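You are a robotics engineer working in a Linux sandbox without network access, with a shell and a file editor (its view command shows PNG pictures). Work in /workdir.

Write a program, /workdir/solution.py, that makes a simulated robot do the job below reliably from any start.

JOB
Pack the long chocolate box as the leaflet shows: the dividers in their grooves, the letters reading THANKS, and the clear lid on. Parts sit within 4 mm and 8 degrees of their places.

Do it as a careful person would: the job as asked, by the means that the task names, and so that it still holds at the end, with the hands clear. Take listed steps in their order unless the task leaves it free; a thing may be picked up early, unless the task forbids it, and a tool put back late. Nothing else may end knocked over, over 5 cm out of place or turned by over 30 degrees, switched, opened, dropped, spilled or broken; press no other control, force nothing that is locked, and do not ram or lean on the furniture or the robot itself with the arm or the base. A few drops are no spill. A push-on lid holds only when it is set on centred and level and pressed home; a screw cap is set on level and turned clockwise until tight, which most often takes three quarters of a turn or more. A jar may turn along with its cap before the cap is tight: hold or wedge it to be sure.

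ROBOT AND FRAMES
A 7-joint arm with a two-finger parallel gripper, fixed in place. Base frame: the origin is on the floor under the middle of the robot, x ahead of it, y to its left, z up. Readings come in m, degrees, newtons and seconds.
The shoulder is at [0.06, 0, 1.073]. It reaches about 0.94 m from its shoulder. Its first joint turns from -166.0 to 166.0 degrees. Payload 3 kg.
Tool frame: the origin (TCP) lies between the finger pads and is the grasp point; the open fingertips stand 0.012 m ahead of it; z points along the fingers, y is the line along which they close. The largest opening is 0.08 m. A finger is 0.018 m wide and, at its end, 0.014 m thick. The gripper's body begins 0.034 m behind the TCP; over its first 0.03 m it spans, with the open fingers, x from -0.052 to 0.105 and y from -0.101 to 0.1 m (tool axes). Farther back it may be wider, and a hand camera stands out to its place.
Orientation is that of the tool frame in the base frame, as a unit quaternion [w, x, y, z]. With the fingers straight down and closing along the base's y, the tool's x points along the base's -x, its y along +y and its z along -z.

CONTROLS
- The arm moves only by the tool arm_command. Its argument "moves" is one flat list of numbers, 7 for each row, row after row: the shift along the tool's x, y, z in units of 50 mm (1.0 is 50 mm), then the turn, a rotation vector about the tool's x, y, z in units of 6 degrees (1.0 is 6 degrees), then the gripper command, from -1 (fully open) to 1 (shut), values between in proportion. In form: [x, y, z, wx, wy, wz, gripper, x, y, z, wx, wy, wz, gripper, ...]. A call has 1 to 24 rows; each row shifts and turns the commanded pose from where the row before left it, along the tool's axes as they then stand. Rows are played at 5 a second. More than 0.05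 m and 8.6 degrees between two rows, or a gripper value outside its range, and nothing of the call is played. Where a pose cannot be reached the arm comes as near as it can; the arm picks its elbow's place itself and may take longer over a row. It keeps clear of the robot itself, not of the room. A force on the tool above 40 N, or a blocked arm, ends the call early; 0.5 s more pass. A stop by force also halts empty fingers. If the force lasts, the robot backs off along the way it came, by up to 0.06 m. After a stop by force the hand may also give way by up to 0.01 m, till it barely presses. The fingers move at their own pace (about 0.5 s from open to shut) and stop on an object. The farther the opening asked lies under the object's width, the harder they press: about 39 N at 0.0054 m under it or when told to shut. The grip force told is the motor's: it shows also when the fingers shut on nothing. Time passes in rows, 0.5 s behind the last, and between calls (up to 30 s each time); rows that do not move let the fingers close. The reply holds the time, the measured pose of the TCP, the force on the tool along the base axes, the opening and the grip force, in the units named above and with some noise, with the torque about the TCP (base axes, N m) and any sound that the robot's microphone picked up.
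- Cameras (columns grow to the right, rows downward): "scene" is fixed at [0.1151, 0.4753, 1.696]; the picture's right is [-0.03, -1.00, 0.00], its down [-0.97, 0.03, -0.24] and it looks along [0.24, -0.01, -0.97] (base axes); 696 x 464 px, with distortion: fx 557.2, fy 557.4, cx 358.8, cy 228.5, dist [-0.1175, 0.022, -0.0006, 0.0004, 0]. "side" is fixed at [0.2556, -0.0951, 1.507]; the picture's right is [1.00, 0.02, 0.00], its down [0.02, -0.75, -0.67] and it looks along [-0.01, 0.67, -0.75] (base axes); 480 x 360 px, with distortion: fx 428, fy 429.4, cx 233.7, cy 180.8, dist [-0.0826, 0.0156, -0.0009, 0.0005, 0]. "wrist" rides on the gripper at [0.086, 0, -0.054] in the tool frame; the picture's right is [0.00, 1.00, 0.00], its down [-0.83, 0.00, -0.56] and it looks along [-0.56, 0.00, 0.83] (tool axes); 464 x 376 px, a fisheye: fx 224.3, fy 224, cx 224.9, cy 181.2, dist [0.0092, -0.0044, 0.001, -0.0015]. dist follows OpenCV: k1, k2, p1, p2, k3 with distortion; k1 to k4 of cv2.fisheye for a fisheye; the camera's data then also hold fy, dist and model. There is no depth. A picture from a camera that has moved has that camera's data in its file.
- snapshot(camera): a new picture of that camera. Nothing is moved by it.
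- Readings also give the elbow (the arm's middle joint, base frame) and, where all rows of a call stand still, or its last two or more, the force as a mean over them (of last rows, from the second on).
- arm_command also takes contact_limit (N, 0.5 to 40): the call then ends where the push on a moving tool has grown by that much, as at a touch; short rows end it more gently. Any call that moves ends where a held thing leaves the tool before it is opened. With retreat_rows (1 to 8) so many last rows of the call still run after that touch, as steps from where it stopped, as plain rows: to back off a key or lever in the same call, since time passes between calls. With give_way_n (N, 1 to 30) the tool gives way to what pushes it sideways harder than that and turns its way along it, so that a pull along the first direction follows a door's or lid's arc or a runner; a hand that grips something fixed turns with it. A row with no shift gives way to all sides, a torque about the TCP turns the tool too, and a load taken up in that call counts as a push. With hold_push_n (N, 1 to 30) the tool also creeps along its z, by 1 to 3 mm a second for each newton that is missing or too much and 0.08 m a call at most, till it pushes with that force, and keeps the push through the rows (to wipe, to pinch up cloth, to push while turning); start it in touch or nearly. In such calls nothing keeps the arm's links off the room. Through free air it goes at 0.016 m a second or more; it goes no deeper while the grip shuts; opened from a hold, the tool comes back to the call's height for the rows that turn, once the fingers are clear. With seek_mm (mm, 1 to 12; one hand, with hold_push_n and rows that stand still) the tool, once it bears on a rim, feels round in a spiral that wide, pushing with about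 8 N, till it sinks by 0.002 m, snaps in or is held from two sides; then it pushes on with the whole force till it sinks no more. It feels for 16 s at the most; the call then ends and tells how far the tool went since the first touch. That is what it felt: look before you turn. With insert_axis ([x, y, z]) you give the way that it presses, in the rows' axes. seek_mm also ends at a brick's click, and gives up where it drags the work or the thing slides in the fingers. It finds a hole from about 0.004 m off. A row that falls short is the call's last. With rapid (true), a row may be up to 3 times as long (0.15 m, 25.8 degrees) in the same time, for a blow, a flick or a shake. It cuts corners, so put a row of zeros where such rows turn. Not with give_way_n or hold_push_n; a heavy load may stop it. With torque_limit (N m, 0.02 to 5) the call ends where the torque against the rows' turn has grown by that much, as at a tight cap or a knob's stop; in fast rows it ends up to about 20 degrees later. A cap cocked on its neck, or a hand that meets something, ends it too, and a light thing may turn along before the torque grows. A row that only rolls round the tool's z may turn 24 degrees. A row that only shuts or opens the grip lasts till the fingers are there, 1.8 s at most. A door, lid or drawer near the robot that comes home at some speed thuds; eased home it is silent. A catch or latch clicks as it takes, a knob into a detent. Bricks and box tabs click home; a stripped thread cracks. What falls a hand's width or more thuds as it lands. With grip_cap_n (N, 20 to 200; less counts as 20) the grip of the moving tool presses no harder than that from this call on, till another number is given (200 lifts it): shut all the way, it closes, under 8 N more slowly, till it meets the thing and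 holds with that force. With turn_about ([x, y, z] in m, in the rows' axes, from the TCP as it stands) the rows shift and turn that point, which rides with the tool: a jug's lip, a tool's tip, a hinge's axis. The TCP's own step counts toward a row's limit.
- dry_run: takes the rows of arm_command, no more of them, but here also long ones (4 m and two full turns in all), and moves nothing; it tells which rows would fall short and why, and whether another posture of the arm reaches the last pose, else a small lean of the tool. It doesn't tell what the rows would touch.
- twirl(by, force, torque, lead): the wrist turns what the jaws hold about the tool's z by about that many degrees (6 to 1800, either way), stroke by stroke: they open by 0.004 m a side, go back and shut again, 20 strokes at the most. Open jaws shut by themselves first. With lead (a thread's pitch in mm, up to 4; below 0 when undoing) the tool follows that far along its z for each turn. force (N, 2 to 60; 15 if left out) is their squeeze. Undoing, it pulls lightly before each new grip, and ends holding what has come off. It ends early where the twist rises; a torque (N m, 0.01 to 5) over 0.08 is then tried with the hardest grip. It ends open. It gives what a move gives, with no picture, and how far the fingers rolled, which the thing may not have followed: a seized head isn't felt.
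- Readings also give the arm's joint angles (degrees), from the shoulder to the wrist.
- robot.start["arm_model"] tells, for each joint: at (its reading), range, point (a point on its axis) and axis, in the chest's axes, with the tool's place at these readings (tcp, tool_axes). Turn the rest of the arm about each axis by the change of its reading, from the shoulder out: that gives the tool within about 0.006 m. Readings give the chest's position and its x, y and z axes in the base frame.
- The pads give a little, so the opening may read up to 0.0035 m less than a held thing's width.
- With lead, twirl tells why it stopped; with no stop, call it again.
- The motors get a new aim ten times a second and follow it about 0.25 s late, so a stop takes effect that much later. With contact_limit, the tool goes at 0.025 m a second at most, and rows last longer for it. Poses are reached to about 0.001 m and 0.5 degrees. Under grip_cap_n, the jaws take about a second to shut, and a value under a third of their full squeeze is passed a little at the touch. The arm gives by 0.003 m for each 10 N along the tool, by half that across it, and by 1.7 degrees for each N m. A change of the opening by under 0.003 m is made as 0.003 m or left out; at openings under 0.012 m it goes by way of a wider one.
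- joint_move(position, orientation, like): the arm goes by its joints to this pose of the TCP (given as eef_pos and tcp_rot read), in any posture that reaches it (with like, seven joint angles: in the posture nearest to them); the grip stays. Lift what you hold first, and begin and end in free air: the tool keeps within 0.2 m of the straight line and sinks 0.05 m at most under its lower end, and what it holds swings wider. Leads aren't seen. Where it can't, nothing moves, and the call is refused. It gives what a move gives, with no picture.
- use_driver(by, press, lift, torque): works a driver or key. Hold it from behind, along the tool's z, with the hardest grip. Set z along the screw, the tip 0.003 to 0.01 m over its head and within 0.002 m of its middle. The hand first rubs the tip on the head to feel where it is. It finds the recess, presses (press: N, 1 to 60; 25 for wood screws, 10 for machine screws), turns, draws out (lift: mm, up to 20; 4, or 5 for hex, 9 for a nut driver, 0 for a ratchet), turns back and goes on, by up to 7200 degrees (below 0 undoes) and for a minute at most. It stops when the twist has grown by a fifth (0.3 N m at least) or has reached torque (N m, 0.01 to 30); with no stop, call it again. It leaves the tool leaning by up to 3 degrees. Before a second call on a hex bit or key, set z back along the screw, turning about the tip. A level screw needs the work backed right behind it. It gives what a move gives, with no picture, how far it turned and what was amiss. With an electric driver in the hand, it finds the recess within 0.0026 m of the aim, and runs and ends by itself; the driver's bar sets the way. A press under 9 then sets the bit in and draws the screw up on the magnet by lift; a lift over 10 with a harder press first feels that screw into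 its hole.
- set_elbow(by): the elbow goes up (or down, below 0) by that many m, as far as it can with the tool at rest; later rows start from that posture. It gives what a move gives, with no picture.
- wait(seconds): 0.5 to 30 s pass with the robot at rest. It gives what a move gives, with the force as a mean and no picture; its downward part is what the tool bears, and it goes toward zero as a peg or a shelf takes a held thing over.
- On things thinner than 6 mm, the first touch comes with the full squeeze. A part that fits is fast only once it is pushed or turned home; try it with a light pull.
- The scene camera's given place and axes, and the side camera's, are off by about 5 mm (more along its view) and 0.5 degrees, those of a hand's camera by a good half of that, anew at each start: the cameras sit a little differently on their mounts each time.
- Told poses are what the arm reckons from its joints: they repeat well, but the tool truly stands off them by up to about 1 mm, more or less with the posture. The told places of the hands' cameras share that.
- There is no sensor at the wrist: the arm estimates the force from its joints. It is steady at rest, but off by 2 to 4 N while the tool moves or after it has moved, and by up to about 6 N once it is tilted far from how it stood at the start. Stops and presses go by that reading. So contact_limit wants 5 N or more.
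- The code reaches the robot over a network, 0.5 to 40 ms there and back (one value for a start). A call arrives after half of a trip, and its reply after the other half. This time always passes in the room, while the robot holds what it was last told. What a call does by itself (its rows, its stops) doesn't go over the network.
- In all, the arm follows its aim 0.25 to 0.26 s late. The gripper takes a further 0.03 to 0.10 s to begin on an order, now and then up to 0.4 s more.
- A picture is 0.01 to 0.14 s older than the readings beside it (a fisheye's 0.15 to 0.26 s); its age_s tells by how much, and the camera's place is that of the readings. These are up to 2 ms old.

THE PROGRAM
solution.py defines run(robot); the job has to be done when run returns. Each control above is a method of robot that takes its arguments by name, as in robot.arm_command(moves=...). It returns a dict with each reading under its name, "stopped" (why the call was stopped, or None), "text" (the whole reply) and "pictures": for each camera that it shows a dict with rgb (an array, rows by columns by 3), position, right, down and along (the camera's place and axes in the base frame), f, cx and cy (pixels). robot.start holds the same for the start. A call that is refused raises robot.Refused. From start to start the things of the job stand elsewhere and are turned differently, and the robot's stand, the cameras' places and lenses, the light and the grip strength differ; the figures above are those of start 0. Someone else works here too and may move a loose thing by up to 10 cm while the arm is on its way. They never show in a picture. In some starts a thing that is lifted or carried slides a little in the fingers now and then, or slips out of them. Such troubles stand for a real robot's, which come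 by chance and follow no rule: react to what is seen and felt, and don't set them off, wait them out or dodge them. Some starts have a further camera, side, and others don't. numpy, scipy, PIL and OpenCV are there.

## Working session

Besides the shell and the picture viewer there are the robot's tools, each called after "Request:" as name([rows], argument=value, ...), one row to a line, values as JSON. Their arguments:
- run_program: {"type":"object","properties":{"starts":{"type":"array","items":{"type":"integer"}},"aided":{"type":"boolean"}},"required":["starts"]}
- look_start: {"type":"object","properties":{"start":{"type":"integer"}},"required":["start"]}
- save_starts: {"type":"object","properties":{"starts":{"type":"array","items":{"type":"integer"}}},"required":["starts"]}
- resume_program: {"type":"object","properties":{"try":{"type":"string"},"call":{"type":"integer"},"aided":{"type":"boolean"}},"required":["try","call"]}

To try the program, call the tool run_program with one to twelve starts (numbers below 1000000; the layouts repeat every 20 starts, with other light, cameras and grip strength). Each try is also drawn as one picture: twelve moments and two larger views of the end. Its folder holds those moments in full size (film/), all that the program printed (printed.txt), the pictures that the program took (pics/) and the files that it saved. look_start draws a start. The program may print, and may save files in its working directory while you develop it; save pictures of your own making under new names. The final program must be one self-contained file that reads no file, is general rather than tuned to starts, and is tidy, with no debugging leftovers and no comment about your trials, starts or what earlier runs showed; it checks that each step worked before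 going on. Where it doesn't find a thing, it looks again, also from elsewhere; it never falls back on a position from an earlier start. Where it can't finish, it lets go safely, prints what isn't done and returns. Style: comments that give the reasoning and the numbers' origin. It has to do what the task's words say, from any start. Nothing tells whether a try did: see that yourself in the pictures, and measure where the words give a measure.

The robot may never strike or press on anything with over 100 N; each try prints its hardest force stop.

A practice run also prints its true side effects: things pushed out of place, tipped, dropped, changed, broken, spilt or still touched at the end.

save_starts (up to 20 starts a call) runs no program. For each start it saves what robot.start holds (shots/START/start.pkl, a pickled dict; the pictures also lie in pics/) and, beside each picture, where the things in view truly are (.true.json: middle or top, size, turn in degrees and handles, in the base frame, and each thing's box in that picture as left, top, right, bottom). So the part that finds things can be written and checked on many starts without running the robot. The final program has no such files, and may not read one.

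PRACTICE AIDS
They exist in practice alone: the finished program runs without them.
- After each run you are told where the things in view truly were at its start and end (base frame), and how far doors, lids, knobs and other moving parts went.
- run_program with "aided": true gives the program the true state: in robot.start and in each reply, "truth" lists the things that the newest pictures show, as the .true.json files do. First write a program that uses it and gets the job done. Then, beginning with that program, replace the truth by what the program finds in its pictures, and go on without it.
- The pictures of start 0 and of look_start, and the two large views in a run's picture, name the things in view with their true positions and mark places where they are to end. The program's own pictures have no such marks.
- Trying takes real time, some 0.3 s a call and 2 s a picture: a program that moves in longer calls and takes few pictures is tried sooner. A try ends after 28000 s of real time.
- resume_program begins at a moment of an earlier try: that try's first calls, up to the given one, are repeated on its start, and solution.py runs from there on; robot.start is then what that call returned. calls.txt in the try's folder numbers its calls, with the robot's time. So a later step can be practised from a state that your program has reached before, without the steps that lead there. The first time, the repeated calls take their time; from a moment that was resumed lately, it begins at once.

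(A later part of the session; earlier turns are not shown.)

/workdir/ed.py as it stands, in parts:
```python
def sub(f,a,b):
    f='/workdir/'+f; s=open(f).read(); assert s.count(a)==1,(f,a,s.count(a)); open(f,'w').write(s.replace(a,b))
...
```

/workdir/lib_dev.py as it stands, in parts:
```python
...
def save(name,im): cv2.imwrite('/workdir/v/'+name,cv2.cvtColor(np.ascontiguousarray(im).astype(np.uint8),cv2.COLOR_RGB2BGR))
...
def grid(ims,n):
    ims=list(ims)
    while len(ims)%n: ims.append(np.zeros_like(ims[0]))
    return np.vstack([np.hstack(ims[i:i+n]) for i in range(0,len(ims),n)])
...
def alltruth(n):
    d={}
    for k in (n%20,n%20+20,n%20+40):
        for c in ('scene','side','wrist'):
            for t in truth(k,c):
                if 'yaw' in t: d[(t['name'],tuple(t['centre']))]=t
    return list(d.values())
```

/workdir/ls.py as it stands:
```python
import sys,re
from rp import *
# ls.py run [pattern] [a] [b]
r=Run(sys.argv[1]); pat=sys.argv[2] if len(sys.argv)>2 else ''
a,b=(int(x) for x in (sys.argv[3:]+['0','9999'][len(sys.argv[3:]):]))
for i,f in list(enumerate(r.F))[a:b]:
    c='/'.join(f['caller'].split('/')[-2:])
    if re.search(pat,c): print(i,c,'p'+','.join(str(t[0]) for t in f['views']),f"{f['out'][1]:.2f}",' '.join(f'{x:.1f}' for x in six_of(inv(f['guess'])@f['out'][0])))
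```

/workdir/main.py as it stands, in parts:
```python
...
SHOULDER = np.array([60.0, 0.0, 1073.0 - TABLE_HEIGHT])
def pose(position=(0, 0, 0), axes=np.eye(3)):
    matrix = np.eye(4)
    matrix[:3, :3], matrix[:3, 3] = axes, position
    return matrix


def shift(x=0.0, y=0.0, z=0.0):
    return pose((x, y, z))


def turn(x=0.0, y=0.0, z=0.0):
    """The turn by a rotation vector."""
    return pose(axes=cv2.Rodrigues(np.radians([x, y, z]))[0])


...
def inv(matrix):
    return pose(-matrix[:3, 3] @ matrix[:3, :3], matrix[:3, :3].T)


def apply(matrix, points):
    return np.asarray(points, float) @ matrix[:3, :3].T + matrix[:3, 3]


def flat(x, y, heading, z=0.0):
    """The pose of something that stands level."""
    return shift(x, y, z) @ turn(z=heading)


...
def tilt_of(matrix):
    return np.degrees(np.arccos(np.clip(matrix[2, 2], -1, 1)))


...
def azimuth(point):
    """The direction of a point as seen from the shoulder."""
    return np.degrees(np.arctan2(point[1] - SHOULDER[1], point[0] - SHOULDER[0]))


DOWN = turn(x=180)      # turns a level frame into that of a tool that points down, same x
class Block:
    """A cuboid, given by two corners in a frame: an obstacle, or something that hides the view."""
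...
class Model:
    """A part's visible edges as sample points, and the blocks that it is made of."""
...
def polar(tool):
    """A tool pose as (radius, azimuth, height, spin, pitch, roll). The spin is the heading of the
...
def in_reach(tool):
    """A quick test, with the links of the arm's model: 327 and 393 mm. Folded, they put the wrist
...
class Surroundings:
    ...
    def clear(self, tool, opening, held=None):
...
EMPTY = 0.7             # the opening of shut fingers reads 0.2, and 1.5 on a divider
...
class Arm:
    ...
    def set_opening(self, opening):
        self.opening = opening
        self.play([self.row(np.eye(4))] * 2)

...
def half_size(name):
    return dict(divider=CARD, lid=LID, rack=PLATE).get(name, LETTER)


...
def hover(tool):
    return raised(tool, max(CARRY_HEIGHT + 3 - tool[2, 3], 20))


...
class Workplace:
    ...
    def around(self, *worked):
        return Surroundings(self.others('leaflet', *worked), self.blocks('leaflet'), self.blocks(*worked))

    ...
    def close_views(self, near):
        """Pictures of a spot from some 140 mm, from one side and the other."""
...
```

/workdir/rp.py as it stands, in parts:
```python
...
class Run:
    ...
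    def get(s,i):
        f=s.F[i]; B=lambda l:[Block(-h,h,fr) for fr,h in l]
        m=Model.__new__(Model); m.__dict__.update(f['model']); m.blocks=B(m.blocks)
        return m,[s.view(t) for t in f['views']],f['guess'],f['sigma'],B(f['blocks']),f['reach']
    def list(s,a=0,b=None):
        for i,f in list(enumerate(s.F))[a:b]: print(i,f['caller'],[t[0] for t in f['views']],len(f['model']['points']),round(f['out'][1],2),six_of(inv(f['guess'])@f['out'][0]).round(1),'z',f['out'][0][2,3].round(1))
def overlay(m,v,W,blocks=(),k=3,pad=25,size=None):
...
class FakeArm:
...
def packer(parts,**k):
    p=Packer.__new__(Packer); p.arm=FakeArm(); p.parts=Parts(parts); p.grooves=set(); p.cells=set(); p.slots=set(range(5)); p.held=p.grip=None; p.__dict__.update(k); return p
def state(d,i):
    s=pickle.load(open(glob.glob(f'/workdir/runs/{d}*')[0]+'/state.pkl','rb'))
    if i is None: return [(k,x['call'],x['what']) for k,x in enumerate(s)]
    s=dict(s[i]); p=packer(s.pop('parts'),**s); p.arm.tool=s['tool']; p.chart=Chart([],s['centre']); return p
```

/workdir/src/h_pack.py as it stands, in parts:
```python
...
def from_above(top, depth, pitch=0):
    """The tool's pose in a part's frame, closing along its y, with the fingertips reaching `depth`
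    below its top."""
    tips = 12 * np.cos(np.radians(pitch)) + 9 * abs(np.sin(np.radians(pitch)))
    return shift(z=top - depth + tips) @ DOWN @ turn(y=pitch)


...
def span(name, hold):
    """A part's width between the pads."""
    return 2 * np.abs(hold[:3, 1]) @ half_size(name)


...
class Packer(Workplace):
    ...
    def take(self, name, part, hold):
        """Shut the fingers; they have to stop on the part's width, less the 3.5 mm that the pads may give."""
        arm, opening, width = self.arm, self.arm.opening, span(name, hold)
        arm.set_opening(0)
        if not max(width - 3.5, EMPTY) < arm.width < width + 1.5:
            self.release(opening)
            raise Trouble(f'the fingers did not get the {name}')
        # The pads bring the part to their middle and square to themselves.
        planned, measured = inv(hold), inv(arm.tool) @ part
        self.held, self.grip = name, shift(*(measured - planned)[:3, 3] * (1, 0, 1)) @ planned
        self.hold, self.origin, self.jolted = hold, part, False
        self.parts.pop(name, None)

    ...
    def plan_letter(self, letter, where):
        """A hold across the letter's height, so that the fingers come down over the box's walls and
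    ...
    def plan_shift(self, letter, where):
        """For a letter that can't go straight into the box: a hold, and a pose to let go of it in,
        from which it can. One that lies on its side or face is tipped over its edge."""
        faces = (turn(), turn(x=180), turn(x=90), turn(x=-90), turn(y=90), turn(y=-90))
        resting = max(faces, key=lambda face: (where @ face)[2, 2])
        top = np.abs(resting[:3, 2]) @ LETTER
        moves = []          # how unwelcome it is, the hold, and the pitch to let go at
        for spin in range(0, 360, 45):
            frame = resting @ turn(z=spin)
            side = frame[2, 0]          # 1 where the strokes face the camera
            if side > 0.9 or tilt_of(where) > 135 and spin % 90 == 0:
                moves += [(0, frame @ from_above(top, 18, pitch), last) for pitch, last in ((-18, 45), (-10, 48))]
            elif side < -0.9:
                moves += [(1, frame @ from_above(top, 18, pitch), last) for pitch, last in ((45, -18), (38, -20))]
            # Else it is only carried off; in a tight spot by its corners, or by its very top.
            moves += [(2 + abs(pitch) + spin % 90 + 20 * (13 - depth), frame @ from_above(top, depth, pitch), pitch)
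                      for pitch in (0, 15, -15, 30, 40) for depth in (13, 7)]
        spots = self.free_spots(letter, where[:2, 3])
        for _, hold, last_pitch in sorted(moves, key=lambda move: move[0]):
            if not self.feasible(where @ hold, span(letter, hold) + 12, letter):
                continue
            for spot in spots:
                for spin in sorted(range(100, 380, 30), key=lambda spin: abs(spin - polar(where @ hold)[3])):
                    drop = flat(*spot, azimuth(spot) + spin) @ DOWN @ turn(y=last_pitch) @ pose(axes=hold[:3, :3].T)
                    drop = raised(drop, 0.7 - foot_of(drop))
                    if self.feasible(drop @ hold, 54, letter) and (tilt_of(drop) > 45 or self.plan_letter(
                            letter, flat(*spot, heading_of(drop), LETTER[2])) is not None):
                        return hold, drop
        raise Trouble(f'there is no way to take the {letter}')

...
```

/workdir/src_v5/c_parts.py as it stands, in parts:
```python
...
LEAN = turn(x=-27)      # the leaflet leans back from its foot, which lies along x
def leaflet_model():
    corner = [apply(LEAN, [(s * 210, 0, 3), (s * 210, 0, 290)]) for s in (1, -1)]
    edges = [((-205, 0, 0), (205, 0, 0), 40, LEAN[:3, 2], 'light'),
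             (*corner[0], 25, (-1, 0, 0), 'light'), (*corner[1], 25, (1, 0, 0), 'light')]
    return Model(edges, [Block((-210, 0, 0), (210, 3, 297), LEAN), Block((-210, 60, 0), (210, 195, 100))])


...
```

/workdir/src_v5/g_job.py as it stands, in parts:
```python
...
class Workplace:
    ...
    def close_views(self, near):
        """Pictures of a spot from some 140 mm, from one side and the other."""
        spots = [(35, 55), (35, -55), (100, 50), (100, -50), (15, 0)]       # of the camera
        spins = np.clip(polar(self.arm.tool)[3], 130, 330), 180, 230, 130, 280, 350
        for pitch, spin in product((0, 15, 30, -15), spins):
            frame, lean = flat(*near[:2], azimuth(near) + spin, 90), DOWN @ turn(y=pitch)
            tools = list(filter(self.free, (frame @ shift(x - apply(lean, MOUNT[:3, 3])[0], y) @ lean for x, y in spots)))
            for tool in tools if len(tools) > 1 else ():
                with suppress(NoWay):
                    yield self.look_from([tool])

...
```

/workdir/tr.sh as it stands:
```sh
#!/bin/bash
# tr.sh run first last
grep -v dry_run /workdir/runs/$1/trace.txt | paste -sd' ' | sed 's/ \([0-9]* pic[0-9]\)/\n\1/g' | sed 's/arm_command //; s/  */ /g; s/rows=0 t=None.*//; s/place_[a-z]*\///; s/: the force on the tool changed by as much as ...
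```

View /workdir/v/a.png

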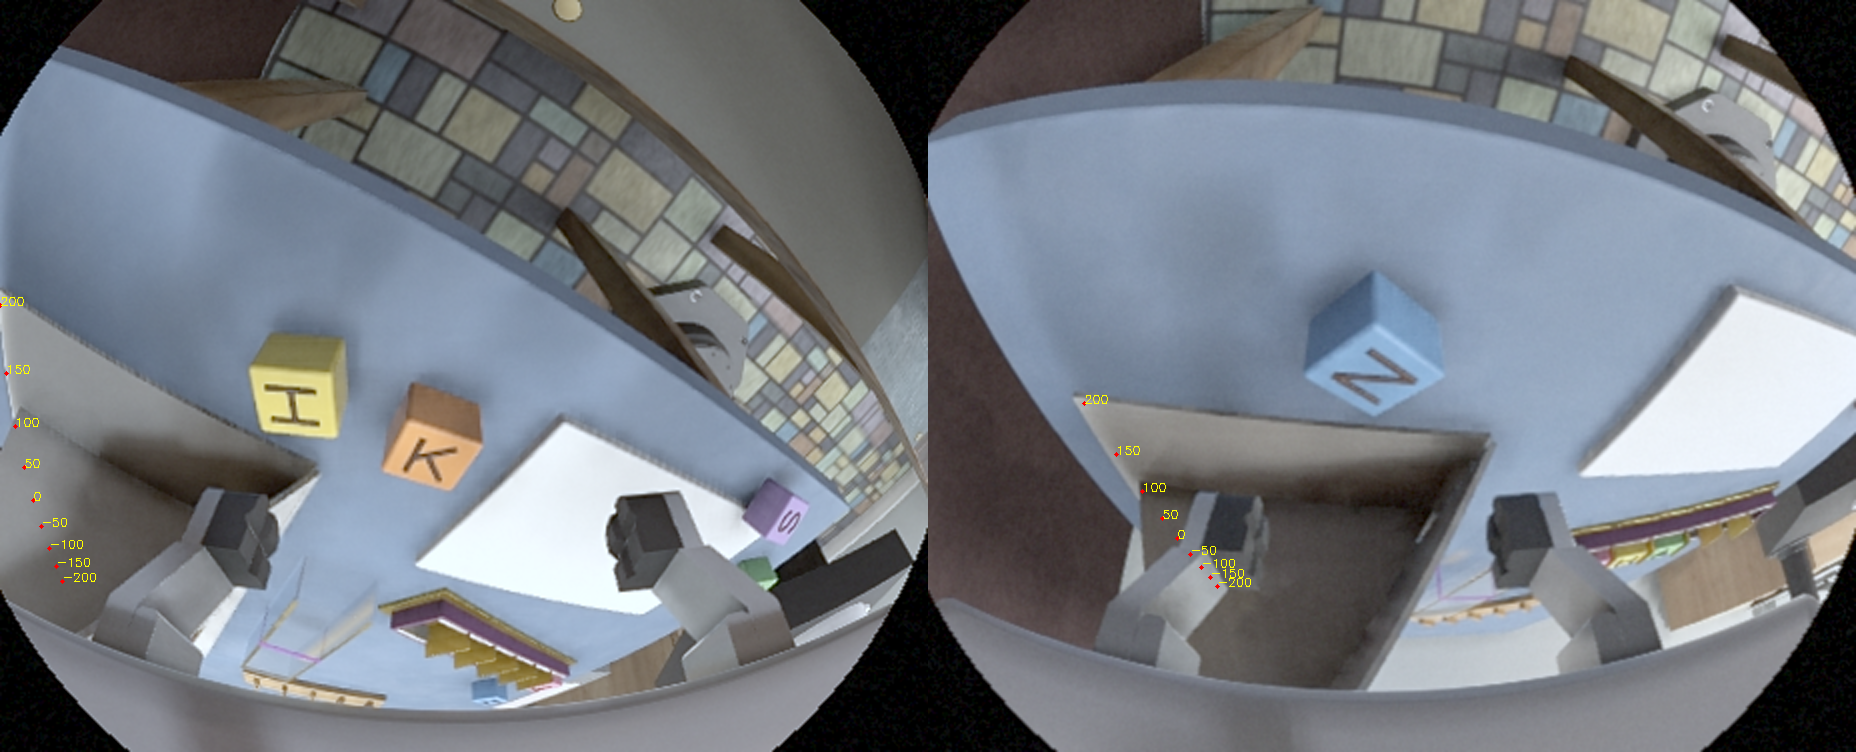

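```bash
cd /workdir && cat > /tmp/e.py <<'EOF'
from ed import *
sub('src/c_parts.py','''    return Model(edges, [Block((-210, 0, 0), (210, 3, 297), LEAN), Block((-210, 60, 0), (210, 195, 100))])''',
'''    stand = [Block((-210, 0, 0), (210, 195, 3)), Block((-112, 100, 0), (112, 195, 190))]      # a sole and gussets
    return Model(edges, [Block((-210, 0, 0), (210, 3, 297), LEAN), *stand])''')
f='src/h_pack.py'
sub(f,'''        """Shut the fingers; they have to stop on the part's width, less the 3.5 mm that the pads may give."""
        arm, opening, width = self.arm, self.arm.opening, span(name, hold)
        arm.set_opening(0)
        if not max(width - 3.5, EMPTY) < arm.width < width + 1.5:''','''        """Shut the fingers; they have to stop on the part's width, less the 3.5 mm that the pads may
        give. A part that is taken by its corners may turn till its faces meet the pads."""
        arm, opening = self.arm, self.arm.opening
        least = 2 * half_size(name)[np.abs(hold[:3, 1]) > 0.45].min()
        arm.set_opening(0)
        if not max(least - 3.5, EMPTY) < arm.width < span(name, hold) + 1.5:''')
sub(f,'''        for spin in range(0, 360, 45):
            frame = resting @ turn(z=spin)
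            side = frame[2, 0]          # 1 where the strokes face the camera
            if side > 0.9 or tilt_of(where) > 135 and spin % 90 == 0:
                moves += [(0, frame @ from_above(top, 18, pitch), last) for pitch, last in ((-18, 45), (-10, 48))]
            elif side < -0.9:
                moves += [(1, frame @ from_above(top, 18, pitch), last) for pitch, last in ((45, -18), (38, -20))]
            # Else it is only carried off; in a tight spot by its corners, or by its very top.
            moves += [(2 + abs(pitch) + spin % 90 + 20 * (13 - depth), frame @ from_above(top, depth, pitch), pitch)
                      for pitch in (0, 15, -15, 30, 40) for depth in (13, 7)]
''','''        for spin in range(0, 360, 15):
            frame, twist = resting @ turn(z=spin), abs((spin + 45) % 90 - 45)
            side = frame[2, 0]          # 1 where the strokes face the camera
            if twist == 0 and (side > 0.9 or tilt_of(where) > 135):
                moves += [(0, frame @ from_above(top, 18, pitch), last) for pitch, last in ((-18, 45), (-10, 48))]
            elif twist == 0 and side < -0.9:
                moves += [(1, frame @ from_above(top, 18, pitch), last) for pitch, last in ((45, -18), (38, -20))]
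            # Else it is only carried off; in a tight spot by its corners, or by its very top.
            moves += [(2 + abs(pitch) + 2 * twist + 20 * (13 - depth), frame @ from_above(top, depth, pitch), pitch)
                      for pitch in (0, 10, -10, 17, -17, -23, 30, 40) for depth in (13, 7)]
''')
EOF
python /tmp/e.py && python build.py log && python -c "
from rp import *
import time
p=state('030_start129',7)
W=p.parts['T']; print(azimuth(W[:3,3]))
for spin in range(0,360,15):
  row=''
  for pitch in (0,10,15,20,30,40,-10,-15,-20,-25,-30):
    t=W@turn(z=spin)@from_above(12,13,pitch)
    a=p.around('T')
    c='.' if not in_reach(t) else 'h' if not in_reach(hover(t)) else 'c' if not a.clear(t,42) else 'C' if not a.clear(hover(t),42) else 'Y'
    row+=c+' '
  if set(row)!=set('. '): print(spin,round(polar(t)[3]),row)
t=time.time(); print(p.plan_letter('T',W)); h,d=p.plan_shift('T',W); print(polar(W@h),time.time()-t)
"
python - <<'EOF'
from rp import *
for n in range(20):
    T=alltruth(n); L=[t for t in T if t['name']=='chocolate leaflet']
    if not L: print(n,'no leaflet'); continue
    L=flat(*np.array(L[0]['centre'][:2])*1e3,L[0]['yaw'])@shift(y=-94)
    o={}
    for t in T:
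        if 'letter' in t['name']:
            c=np.array(t['centre'])*1e3-(0,0,720); o[t['name'][:2]]=(*apply(inv(L),c)[:2].round().astype(int).tolist(),int(polar(pose(c))[0]))
    print(n,apply(inv(L),SHOULDER)[:2].round(),*o.values())
EOF
```

```text
44.45392951412658
0 373 . c C c c c . . . . . 
105 118 . . . . . . c c c c c 
120 133 . . . . . . c c c c c 
135 148 . . . . . . c c c c c 
150 163 . . . . . . Y C C C c 
165 178 . . . . . . C c c c c 
180 193 . . . . . . c C c c c 
195 208 . . . . . . C C C C c 
210 223 . . . . . . c Y Y Y c 
225 238 . . . . . . c c Y Y c 
240 253 . . . . . . . . Y Y c 
285 298 . c c c c c . . . . . 
300 313 . c c c c c . . . . . 
315 328 . Y Y c c c . . . . . 
330 343 . Y C C C C . . . . . 
345 358 . C c c c c . . . . . 
None
[802.34182002  44.45393246  24.38064052 162.83209808 -10.00032733   0.00010042] 0.1587984561920166
0 no leaflet
1 no leaflet
2 no leaflet
3 [ 120. -545.] (300, -209, 381) (137, -245, 300) (51, -181, 370) (114, -149, 396) (145, -314, 232) (91, -343, 204)
4 [  81. -589.] (98, -126, 463) (295, -245, 404) (248, -313, 322) (130, -52, 539) (56, -240, 349) (178, -199, 401)
5 [  81. -614.] (222, -344, 303) (161, -369, 257) (105, -292, 322) (204, -38, 588) (298, -175, 489) (76, -146, 467)
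6 [ 120. -645.] (124, -337, 308) (-4, -305, 361) (300, -41, 630) (-132, -317, 413) (297, -197, 481) (56, -249, 401)
7 no leaflet
8 no leaflet
9 no leaflet
10 no leaflet
11 [ 298. -705.] (298, -72, 633) (262, -278, 429) (196, -289, 428) (9, -306, 492) (361, -110, 599) (99, -324, 430)
12 [ 176. -754.] (182, -308, 446) (238, -342, 417) (249, -6, 752) (130, -229, 527) (-46, -193, 604) (70, -234, 531)
13 [ 192. -650.] (-21, -242, 460) (197, -67, 582) (213, -339, 312) (271, 62, 716) (272, -304, 355) (-69, -187, 532)
14 no leaflet
15 no leaflet
16 [  44. -616.] (153, -342, 294) (28, -262, 353) (88, -337, 282) (207, -47, 592) (50, -124, 491) (-62, -334, 301)
17 no leaflet
18 [ 200. -698.] (118, -358, 349) (261, 25, 724) (251, -325, 376) (-47, -288, 478) (264, -29, 671) (314, -236, 475)
19 [ 172. -686.] (108, -312, 379) (-89, -324, 446) (291, -105, 593) (-108, -139, 614) (35, -160, 543) (102, -164, 526)
```

```bash
cd /workdir && cat > tfar.py <<'EOF'
from rp import *
import time
p0=state('030_start129',7); L=p0.parts['leaflet']
rng=np.random.default_rng(0); res=[]
for i in range(150):
    sh=np.array([rng.uniform(40,330),rng.uniform(-780,-560)])
    xy=np.array([rng.uniform(235,370),rng.uniform(-40,150)])
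    if np.linalg.norm(xy-sh)>815: continue
    Lf=shift(*SHOULDER[:2])@turn(z=-50)@shift(*-sh)
    W=Lf@flat(*xy,rng.uniform(0,360),12)
    p=packer(dict(leaflet=Lf,T=W,box=Lf@flat(60,-170,0)),grooves=set(range(5)))
    p.free_spots=lambda n,near:[apply(Lf,(x,y,0))[:2] for x,y in ((280,-200),(200,-300),(100,-300))]
    if p.plan_letter('T',W) is not None: r='direct'
    else:
        try: p.plan_shift('T',W); r='shift'
        except Trouble: r='none'
    p.arm=FakeArm(); p.arm.tool=flat(400,300,210,75)@DOWN
    p.look_from=lambda t:1
    nv=len(list(islice(p.close_views(W[:3,3]),7)))
    res.append(r)
    if r=='none' or nv<2: print(r,nv,xy.round(),round(polar(W)[0]),sh.round())
print({k:res.count(k) for k in set(res)})
EOF
time python tfar.py
```

```text
none 0 [266. 112.] 787 [ 278. -674.]
shift 0 [304. 137.] 793 [  45. -613.]
none 0 [254.  87.] 814 [ 290. -726.]
none 0 [260.  88.] 799 [ 211. -710.]
none 0 [262. 114.] 791 [  67. -653.]
none 0 [252. 137.] 793 [ 163. -651.]
none 0 [252.  98.] 753 [ 167. -651.]
none 0 [258.  71.] 683 [ 117. -597.]
shift 0 [258.  70.] 695 [ 106. -609.]
none 0 [250.  79.] 692 [ 235. -613.]
none 0 [266.  92.] 814 [ 174. -717.]
none 0 [245.  65.] 798 [ 276. -732.]
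none 0 [246. 126.] 725 [ 164. -595.]
shift 0 [300. 150.] 790 [ 134. -622.]
shift 0 [266.  84.] 804 [ 158. -713.]
none 0 [278. 129.] 759 [ 181. -624.]
none 4 [251.  41.] 743 [ 162. -697.]
shift 0 [253.  86.] 772 [ 234. -686.]
none 0 [283. 134.] 787 [  88. -628.]
none 0 [245. 108.] 681 [ 156. -567.]
{'direct': 56, 'none': 15, 'shift': 46}
real	0m16.489s
user	0m16.570s
sys	0m0.112s
```

```bash
cd /workdir && cat > /tmp/e.py <<'EOF'
from ed import *
f='src/h_pack.py'
sub(f,'''            # Else it is only carried off; in a tight spot by its corners, or by its very top.
            moves += [(2 + abs(pitch) + 2 * twist + 20 * (13 - depth), frame @ from_above(top, depth, pitch), pitch)
                      for pitch in (0, 10, -10, 17, -17, -23, 30, 40) for depth in (13, 7)]
''','''            # Else it is only carried off; in a tight spot by its corners, by its very top, or aslant.
            moves += [(2 + abs(pitch) + 2 * twist + 120 * rank, frame @ from_above(top, depth, pitch) @ turn(x=roll), pitch)
                      for rank, (depth, roll) in enumerate(((13, 0), (7, 0), (12, 15), (12, -15)))
                      for pitch in (0, 10, -10, 17, -17, -23, 30, 40)]
''')
sub('src/g_job.py','''        spots = [(35, 55), (35, -55), (100, 50), (100, -50), (15, 0)]       # of the camera
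        spins = np.clip(polar(self.arm.tool)[3], 130, 330), 180, 230, 130, 280, 350
        for pitch, spin in product((0, 15, 30, -15), spins):
''','''        # The camera's places; the second lot serves where the leaflet leaves little room.
        lots = ([(35, 55), (35, -55), (100, 50), (100, -50), (15, 0)],
                [(60, 110), (60, -110), (150, 0), (130, 100), (130, -100)])
        spins = np.clip(polar(self.arm.tool)[3], 130, 330), 180, 230, 130, 280, 350
        for spots, pitch, spin in product(lots, (0, 15, 30, -15), spins):
''')
EOF
python /tmp/e.py && python build.py log && time python tfar.py
```

```text
none 7 [262. 114.] 791 [  67. -653.]
none 6 [252. 137.] 793 [ 163. -651.]
none 7 [252.  98.] 753 [ 167. -651.]
none 7 [250.  79.] 692 [ 235. -613.]
none 7 [245.  65.] 798 [ 276. -732.]
none 7 [246. 126.] 725 [ 164. -595.]
none 7 [251.  41.] 743 [ 162. -697.]
none 7 [283. 134.] 787 [  88. -628.]
none 7 [245. 108.] 681 [ 156. -567.]
{'none': 9, 'shift': 52, 'direct': 56}
real	0m19.761s
user	0m19.853s
sys	0m0.096s
```

```bash
cd /workdir && ./tr.sh 030_start124 170 200 | cut -c1-190; echo ...; ./tr.sh 030_start124 283 372 | cut -c1-200
```

```text
170 pic35 fetch_letter/take_letter/set_opening rows=2 t=205.7 p=[0.4569, -0.2702, 0.8092] f=[-1.8, 0.0, -1.4] w=0.042 
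172 pic35 fetch_letter/take_letter/lo/go rows=13 t=208.9 p=[0.4427, -0.2477, 0.7954] f=[-1.3, -1.1, -1.6] w=0.042 miss [-0. -0.6 -0.5 -0.4 -0.1 -0. ]
173 pic36 snapshot fetch_letter/take_letter/lo 
174 pic36 fetch_letter/take_letter/pick rows=4 t=210.2 p=[0.3966, -0.2296, 0.7725] f=[0.4, -0.2, 0.5] w=0.042 miss [ 0.1 0. -0. 0.2 -0.1 0. ]
175 pic36 fetch_letter/take_letter/pick rows=6 t=212.0 p=[0.3967, -0.2296, 0.7481] f=[0.1, 0.5, 1.7] w=0.042 miss [-0. -0. 0.4 0.2 -0.1 0. ]
176 pic36 fetch_letter/take_letter/pick/take/set_opening rows=2 t=213.8 p=[0.3967, -0.2298, 0.7482] f=[0.5, -0.3, 1.5] w=0.0293 
177 pic36 fetch_letter/take_letter/lift rows=5 t=215.3 p=[0.3965, -0.2296, 0.7951] f=[0.6, -0.6, -2.6] w=0.0293 miss [ 0.3 0.1 -0.1 0. 0. -0.1]
179 pic36 insert/lo/go rows=21 t=217.1 p=[0.4388, -0.1145, 0.7949] f=[-0.7, -1.3, -1.4] w=0.0 stopped in row 5: the held thing left the tool; the commanded pose is now the measured one miss 
180 pic36 recover/release/set_opening rows=2 t=218.4 p=[0.4388, -0.1146, 0.795] f=[-0.8, -1.4, -1.4] w=0.0594 
181 pic36 recover/release/lift rows=3 t=219.6 p=[0.4385, -0.1142, 0.8151] f=[0.5, 1.1, -2.4] w=0.0594 miss [ 0.2 0.5 -0. 0. 0. 0. ]
183 pic36 recover/search/look_from/go rows=5 t=221.1 p=[0.4191, -0.1193, 0.9144] f=[-1.2, -2.3, -2.7] w=0.0594 miss [ 0.5 -0.6 -0.6 0.1 -0.2 -0. ]
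184 pic37 snapshot recover/search/look_from 
186 pic37 recover/search/look_from/go rows=9 t=223.4 p=[0.4258, -0.0997, 0.9134] f=[0.0, -0.5, -1.5] w=0.0594 miss [-0.3 0.2 0.2 -0.2 -0. 0.1]
187 pic38 snapshot recover/search/look_from 
188 pic38 fetch_letter/set_opening rows=2 t=224.7 p=[0.4259, -0.0996, 0.9135] f=[0.0, -0.5, -1.4] w=0.0795 
190 pic38 fetch_letter/measure_letter/close_views/look_from/go rows=7 t=226.7 p=[0.4003, -0.2107, 0.8099] f=[-1.4, 1.1, -0.5] w=0.0795 miss [ 0. -0.3 0.1 0.3 0.3 -0.2]
191 pic39 snapshot fetch_letter/measure_letter/close_views/look_from 
193 pic39 fetch_letter/measure_letter/close_views/look_from/go rows=5 t=228.4 p=[0.4886, -0.1439, 0.8097] f=[-0.4, -1.1, -1.6] w=0.0795 miss [-0.1 0.5 0.3 0.1 0.1 0. ]
194 pic40 snapshot fetch_letter/measure_letter/close_views/look_from 
196 pic40 fetch_letter/measure_letter/close_views/look_from/go rows=4 t=230.1 p=[0.3647, -0.1551, 0.8101] f=[0.1, -1.0, -0.9] w=0.0795 miss [ 0.8 -0.1 -0.1 -0.1 0.1 0.1]
197 pic41 snapshot fetch_letter/measure_letter/close_views/look_from 
199 pic41 fetch_letter/measure_letter/close_views/look_from/go rows=5 t=232.1 p=[0.4446, -0.0954, 0.8096] f=[-1.2, 0.6, -0.7] w=0.0795 miss [ 0.2 -0.3 0.4 -0.1 0.2 0. ]
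200 pic42 snapshot fetch_letter/measure_letter/close_views/look_from 
...
283 pic60 fetch_letter/take_letter/lo/go rows=24 t=316.3 p=[0.3253, -0.0138, 0.7971] f=[0.5, 1.1, 0.1] w=0.042 
284 pic60 fetch_letter/take_letter/lo/go rows=4 t=317.6 p=[0.3157, -0.0169, 0.7945] f=[0.0, -0.2, -1.4] w=0.042 miss [ 0.2 0.3 0.5 0.4 -0.3 -0.2]
285 pic61 snapshot fetch_letter/take_letter/lo 
286 pic61 fetch_letter/take_letter/pick rows=3 t=318.9 p=[0.338, -0.0265, 0.7699] f=[-0.8, 0.0, 0.4] w=0.042 miss [ 0. 0.5 -0.5 -0.1 0.1 0.1]
287 pic61 fetch_letter/take_letter/pick rows=6 t=320.6 p=[0.3383, -0.0258, 0.7452] f=[-1.5, 0.7, 1.5] w=0.042 miss [ 0.2 -0.2 0.2 -0. 0.1 0.1]
288 pic61 fetch_letter/take_letter/pick/take/set_opening rows=2 t=322.6 p=[0.3383, -0.0259, 0.7451] f=[-1.4, 0.9, 1.4] w=0.0296 
289 pic61 fetch_letter/take_letter/lift rows=5 t=324.1 p=[0.3386, -0.0256, 0.7949] f=[-1.5, -0.8, -2.6] w=0.0296 miss [ 0.2 -0.4 0.1 0. 0. 0. ]
291 pic61 fetch_letter/set_down/lower/go rows=24 t=325.7 p=[0.3398, -0.0264, 0.7951] f=[1.7, 0.7, -0.9] w=0.0296 stopped in row 6: the arm was blocked (arm near the robot's body); the commanded pose i
293 pic61 recover/put_back/set_down/lower/go rows=5 t=327.2 p=[0.3388, -0.0254, 0.7952] f=[-0.6, 1.8, 0.1] w=0.0296 miss [ 0.2 -0.8 -0.2 -0. -0.1 0.5]
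294 pic61 recover/put_back/set_down/lower rows=2 t=328.3 p=[0.3386, -0.0264, 0.7602] f=[-0.5, 0.0, 0.0] w=0.0296 miss [ 0.4 0.2 -0.2 0.3 -0.1 -0.1]
295 pic61 recover/put_back/set_down/lower rows=6 t=330.1 p=[0.338, -0.0263, 0.7459] f=[-0.2, -1.5, -0.5] w=0.0296 miss [-0.1 0.3 0.2 -0.3 -0.1 0. ]
296 pic61 recover/put_back/set_down/release/set_opening rows=2 t=331.2 p=[0.338, -0.0263, 0.7459] f=[-0.2, -1.5, -0.2] w=0.0418 
297 pic61 recover/put_back/set_down/release/lift rows=5 t=332.7 p=[0.3378, -0.026, 0.7948] f=[0.9, -1.2, -1.6] w=0.0418 miss [-0.3 -0.2 0.3 0. 0. 0. ]
298 pic61 fetch_letter/set_opening rows=2 t=333.8 p=[0.3378, -0.026, 0.7948] f=[0.9, -1.3, -1.8] w=0.0798 
300 pic61 fetch_letter/measure_letter/close_views/look_from/go rows=24 t=339.2 p=[0.3834, -0.0851, 0.8097] f=[-0.6, 0.0, -0.5] w=0.0798 
301 pic61 fetch_letter/measure_letter/close_views/look_from/go rows=1 t=339.9 p=[0.3835, -0.0853, 0.8097] f=[-0.6, -0.2, -0.5] w=0.0798 miss [-0.2 0.1 0.3 -0.2 -0.1 -0.2]
302 pic62 snapshot fetch_letter/measure_letter/close_views/look_from 
304 pic62 fetch_letter/measure_letter/close_views/look_from/go rows=4 t=341.5 p=[0.3933, 0.0242, 0.81] f=[-0.8, -1.9, -2.3] w=0.0798 miss [ 0.2 0.1 0. -0.1 -0.1 0.1]
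305 pic63 snapshot fetch_letter/measure_letter/close_views/look_from 
307 pic63 fetch_letter/measure_letter/close_views/look_from/go rows=3 t=343.2 p=[0.4084, -0.0333, 0.8101] f=[-0.6, 0.3, 0.0] w=0.0798 miss [-0.2 -0.8 -0.1 0.2 0.1 -0.1]
308 pic64 snapshot fetch_letter/measure_letter/close_views/look_from 
310 pic64 fetch_letter/measure_letter/close_views/look_from/go rows=10 t=346.3 p=[0.4124, -0.0298, 0.8097] f=[0.0, -2.2, 1.0] w=0.0798 miss [ 0.4 -0. 0.3 -0.1 -0.1 0. ]
311 pic65 snapshot fetch_letter/measure_letter/close_views/look_from 
313 pic65 fetch_letter/measure_letter/close_views/look_from/go rows=3 t=348.7 p=[0.3628, -0.0714, 0.8095] f=[1.5, 0.3, -1.1] w=0.0798 miss [-0.1 0.2 0.5 0.2 0.2 0.1]
314 pic66 snapshot fetch_letter/measure_letter/close_views/look_from 
315 pic66 fetch_letter/take_letter/set_opening rows=2 t=351.7 p=[0.3629, -0.0712, 0.8096] f=[1.3, 0.5, -0.8] w=0.0418 
317 pic66 fetch_letter/take_letter/lo/go rows=19 t=356.3 p=[0.3157, -0.0168, 0.7951] f=[0.9, -0.3, -1.1] w=0.0418 miss [ 0.3 0.3 -0.1 0.2 0. 0. ]
318 pic67 snapshot fetch_letter/take_letter/lo 
319 pic67 fetch_letter/take_letter/pick rows=3 t=357.5 p=[0.3377, -0.0253, 0.7698] f=[-0.8, 0.8, -0.4] w=0.0418 miss [-0.1 0.1 -0.4 0. -0.1 0.1]
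320 pic67 fetch_letter/take_letter/pick rows=6 t=359.2 p=[0.3377, -0.0254, 0.7452] f=[-0.8, -0.7, -0.4] w=0.0418 miss [ 0. 0.2 0.2 0. -0.1 0.1]
321 pic67 fetch_letter/take_letter/pick/take/set_opening rows=2 t=360.5 p=[0.3378, -0.0254, 0.7453] f=[-1.0, -0.8, -0.5] w=0.0296 
322 pic67 fetch_letter/take_letter/lift rows=5 t=362.0 p=[0.3382, -0.0255, 0.7947] f=[-1.5, -0.3, -2.1] w=0.0296 miss [ 0.5 -0.1 0.2 0. 0. 0. ]
324 pic67 fetch_letter/set_down/lower/go rows=24 t=367.4 p=[0.343, -0.031, 0.795] f=[0.6, -1.0, -1.1] w=0.0296 
325 pic67 fetch_letter/set_down/lower/go rows=10 t=369.9 p=[0.3446, -0.0329, 0.7952] f=[-0.2, -1.5, -2.0] w=0.0296 miss [-0.1 0.3 -0.4 0.1 -0.4 -0.1]
326 pic67 fetch_letter/set_down/lower rows=2 t=370.8 p=[0.3432, -0.0321, 0.7574] f=[-1.0, -0.2, 0.3] w=0.0296 miss [ 0.5 -0.3 1. 0.1 0. 0.1]
327 pic67 fetch_letter/set_down/lower rows=6 t=372.5 p=[0.3441, -0.0328, 0.7437] f=[0.4, 1.4, -0.5] w=0.0296 miss [-0. -0. 0. 0.1 0. 0.1]
328 pic67 fetch_letter/set_down/release/set_opening rows=2 t=373.6 p=[0.3441, -0.0328, 0.7437] f=[0.6, 1.7, -0.2] w=0.0536 
329 pic67 fetch_letter/set_down/release/lift rows=5 t=375.2 p=[0.3439, -0.0329, 0.7948] f=[1.5, -2.1, -1.6] w=0.0536 miss [-0.1 -0.2 0.2 0. 0. 0. ]
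330 pic67 fetch_letter/set_opening rows=2 t=376.3 p=[0.3439, -0.0329, 0.7947] f=[1.5, -2.1, -1.6] w=0.0795 
332 pic67 fetch_letter/measure_letter/close_views/look_from/go rows=9 t=378.6 p=[0.413, -0.0342, 0.8109] f=[-1.0, -0.7, -2.2] w=0.0795 miss [ 0.3 -0.2 -0.9 -0.4 0.1 -0. ]
333 pic68 snapshot fetch_letter/measure_letter/close_views/look_from 
335 pic68 fetch_letter/measure_letter/close_views/look_from/go rows=3 t=380.1 p=[0.3712, 0.0151, 0.81] f=[1.2, -3.2, 0.9] w=0.0795 miss [-0.2 -0.1 0. 0.1 -0.2 -0. ]
336 pic69 snapshot fetch_letter/measure_letter/close_views/look_from 
337 pic69 fetch_letter/take_letter/set_opening rows=2 t=382.5 p=[0.3712, 0.0151, 0.81] f=[1.2, -3.3, 0.9] w=0.0418 
339 pic69 fetch_letter/take_letter/lo/go rows=16 t=386.2 p=[0.3805, -0.002, 0.7947] f=[0.3, 0.3, -0.4] w=0.0418 miss [-0.8 0.5 0.3 -0.2 0.2 -0.1]
340 pic70 snapshot fetch_letter/take_letter/lo 
341 pic70 fetch_letter/take_letter/pick rows=4 t=387.6 p=[0.3402, -0.0336, 0.7687] f=[-1.8, -0.1, -0.4] w=0.0418 miss [ 0.6 0.1 0.5 0. 0.2 -0.3]
342 pic70 fetch_letter/take_letter/pick rows=6 t=389.3 p=[0.3406, -0.0334, 0.7453] f=[0.3, -0.3, 0.6] w=0.0418 miss [ 0.1 0. -0.1 0. 0.2 0.3]
343 pic70 fetch_letter/take_letter/pick/take/set_opening rows=2 t=390.6 p=[0.3406, -0.0334, 0.7453] f=[0.3, -0.4, 0.8] w=0.029 
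344 pic70 fetch_letter/take_letter/lift rows=5 t=392.1 p=[0.341, -0.033, 0.7941] f=[-0.7, -1.4, -0.8] w=0.029 miss [-0.6 0.1 0.9 -0.1 -0.1 0. ]
346 pic70 insert/lo/go rows=16 t=395.9 p=[0.3449, 0.2211, 0.7949] f=[-0.6, -2.2, -1.1] w=0.029 miss [-0. -0.2 0.1 0.1 0.1 0.2]
347 pic71 snapshot insert/lo 
349 pic71 insert/lo/go rows=2 t=397.0 p=[0.3614, 0.2399, 0.7949] f=[-1.2, -2.5, -2.6] w=0.029 miss [ 0.4 0.3 0.1 0.2 -0.1 -0.1]
350 pic72 snapshot insert/lo 
352 pic72 insert/lo/go rows=3 t=398.3 p=[0.3279, 0.2024, 0.795] f=[-2.2, 1.7, 0.4] w=0.029 miss [-0.1 0.9 0. 0.1 0.1 -0.2]
353 pic73 snapshot insert/lo 
355 pic73 insert rows=4 t=399.8 p=[0.3803, 0.1911, 0.7915] f=[-1.1, 0.1, -0.7] w=0.029 miss [-0.1 -0.4 -0.5 -0.3 0.1 -0. ]
356 pic73 insert rows=2 t=400.8 p=[0.38, 0.1908, 0.7831] f=[-0.5, 0.4, -0.1] w=0.029 miss [-0.2 -0. -0.1 -0.3 0.1 -0. ]
357 pic74 snapshot insert 
358 pic74 insert rows=24 t=406.2 p=[0.3843, 0.1897, 0.7628] f=[0.1, -1.6, -1.5] w=0.029 
359 pic74 insert rows=15 t=409.4 p=[0.3829, 0.1888, 0.7564] f=[-0.7, 0.4, -0.2] w=0.029 stopped in row 13 TOUCH miss [ 0.2 -0.3 -6. 0.2 -0.2 -0.1]
360 pic74 insert/lift rows=4 t=410.7 p=[0.383, 0.1889, 0.795] f=[-1.3, 1.0, -3.5] w=0.029 miss [ 0. -0.1 0. 0. 0. 0. ]
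362 pic74 recover/put_back/set_down/lower/go rows=19 t=415.1 p=[0.3391, -0.0334, 0.7953] f=[0.7, 0.9, 0.0] w=0.029 miss [ 1.1 1. -0.3 0.1 0. 0.1]
363 pic74 recover/put_back/set_down/lower rows=2 t=416.0 p=[0.34, -0.0334, 0.7606] f=[0.2, -0.3, -1.0] w=0.029 miss [ 0.4 0.4 -0.3 0.1 0. 0. ]
364 pic74 recover/put_back/set_down/lower rows=6 t=417.4 p=[0.3405, -0.0327, 0.7521] f=[-0.7, 0.7, -1.9] w=0.029 stopped in row 5 TOUCH miss [-0.4 0.7 -5.8 0.1 0. 0. ]
365 pic74 recover/put_back/set_down/release/set_opening rows=2 t=418.6 p=[0.3405, -0.0327, 0.7521] f=[-1.0, 0.5, -1.5] w=0.0418 
366 pic74 recover/put_back/set_down/release/lift rows=4 t=419.9 p=[0.3401, -0.0335, 0.7949] f=[-1.1, 0.1, -1.1] w=0.0418 miss [ 0.8 -0.4 0.1 0. 0. 0. ]
367 pic74 fetch_letter/set_opening rows=2 t=421.0 p=[0.3401, -0.0335, 0.7949] f=[-1.0, 0.1, -1.2] w=0.08 
369 pic74 fetch_letter/measure_letter/close_views/look_from/go rows=3 t=422.1 p=[0.4148, -0.0465, 0.8101] f=[1.1, -0.1, -0.7] w=0.08 miss [ 0.3 -0.9 -0.1 -0.1 0.2 0.1]
370 pic75 snapshot fetch_letter/measure_letter/close_views/look_from 
372 pic75 fetch_letter/measure_letter/close_views/look_from/go rows=4 t=423.8 p=[0.3473, 0.0407, 0.8099] f=[-0.3, -0.4, -0.4] w=0.08 miss [ 0.1 -0.6 0.1 -0. 0.1 0.1]
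```

```bash
cd /workdir && for s in 124 126 129 133 136 137 138 139; do echo $s; python ls.py 030_start$s 'check_grip' | awk '{ if ($4<0.62 || $5*$5+$7*$7>4) print }' | cut -c1-100; done
```

```text
124
77 insert/check_grip p71 0.31 0.4 -0.3 1.0 -0.0 0.4 0.1
79 insert/check_grip p72 0.30 0.2 -0.3 1.3 -0.1 0.1 0.1
81 insert/check_grip p73 0.31 0.4 -0.3 1.0 -0.0 0.4 0.0
118 insert/check_grip p110 0.79 0.3 -0.2 -4.6 0.1 -1.7 0.0
126
69 insert/check_grip p54 0.53 -1.8 0.0 0.7 0.0 -1.2 -0.3
71 insert/check_grip p55 0.61 -1.8 0.1 0.6 0.1 -0.9 -0.3
129
53 insert/check_grip p45 0.57 -0.9 -0.1 0.5 0.1 0.2 -0.0
133
136
70 insert/check_grip p53 0.50 2.1 -0.4 -0.2 0.1 -0.6 -0.3
72 insert/check_grip p54 0.58 0.4 -0.2 0.3 0.0 -2.4 -0.3
137
69 insert/check_grip p52 0.59 2.0 0.5 0.9 -0.0 0.4 -0.2
78 insert/check_grip p61 0.65 2.2 0.1 0.7 0.0 -0.4 0.1
138
74 insert/check_grip p63 0.59 1.1 0.2 1.0 0.0 -0.3 -0.0
90 insert/check_grip p78 0.84 0.5 -0.2 -2.2 0.1 -0.8 -0.3
106 check_grip/fit_lid p86 0.50 0.2 0.0 0.0 -0.0 0.0 -0.0
110 check_grip/fit_lid p87 0.50 0.2 0.0 0.0 -0.0 0.0 -0.0
114 check_grip/fit_lid p88 0.50 0.4 0.0 0.0 0.0 0.0 0.0
139
```

```bash
cd /workdir && python -c "
from rp import *
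ims=[]
for d,i in (('030_start124',77),('030_start124',81),('030_start124',118),('030_start126',69),('030_start136',70),('030_start137',78)):
    r=Run(d); m,vs,g,s,b,_=r.get(i); ims.append(overlay(m,vs[-1],r.F[i]['out'][0],b,4,size=(560,440)))
save('a.png',grid(ims,3))
"
```

```text
(no output)
```

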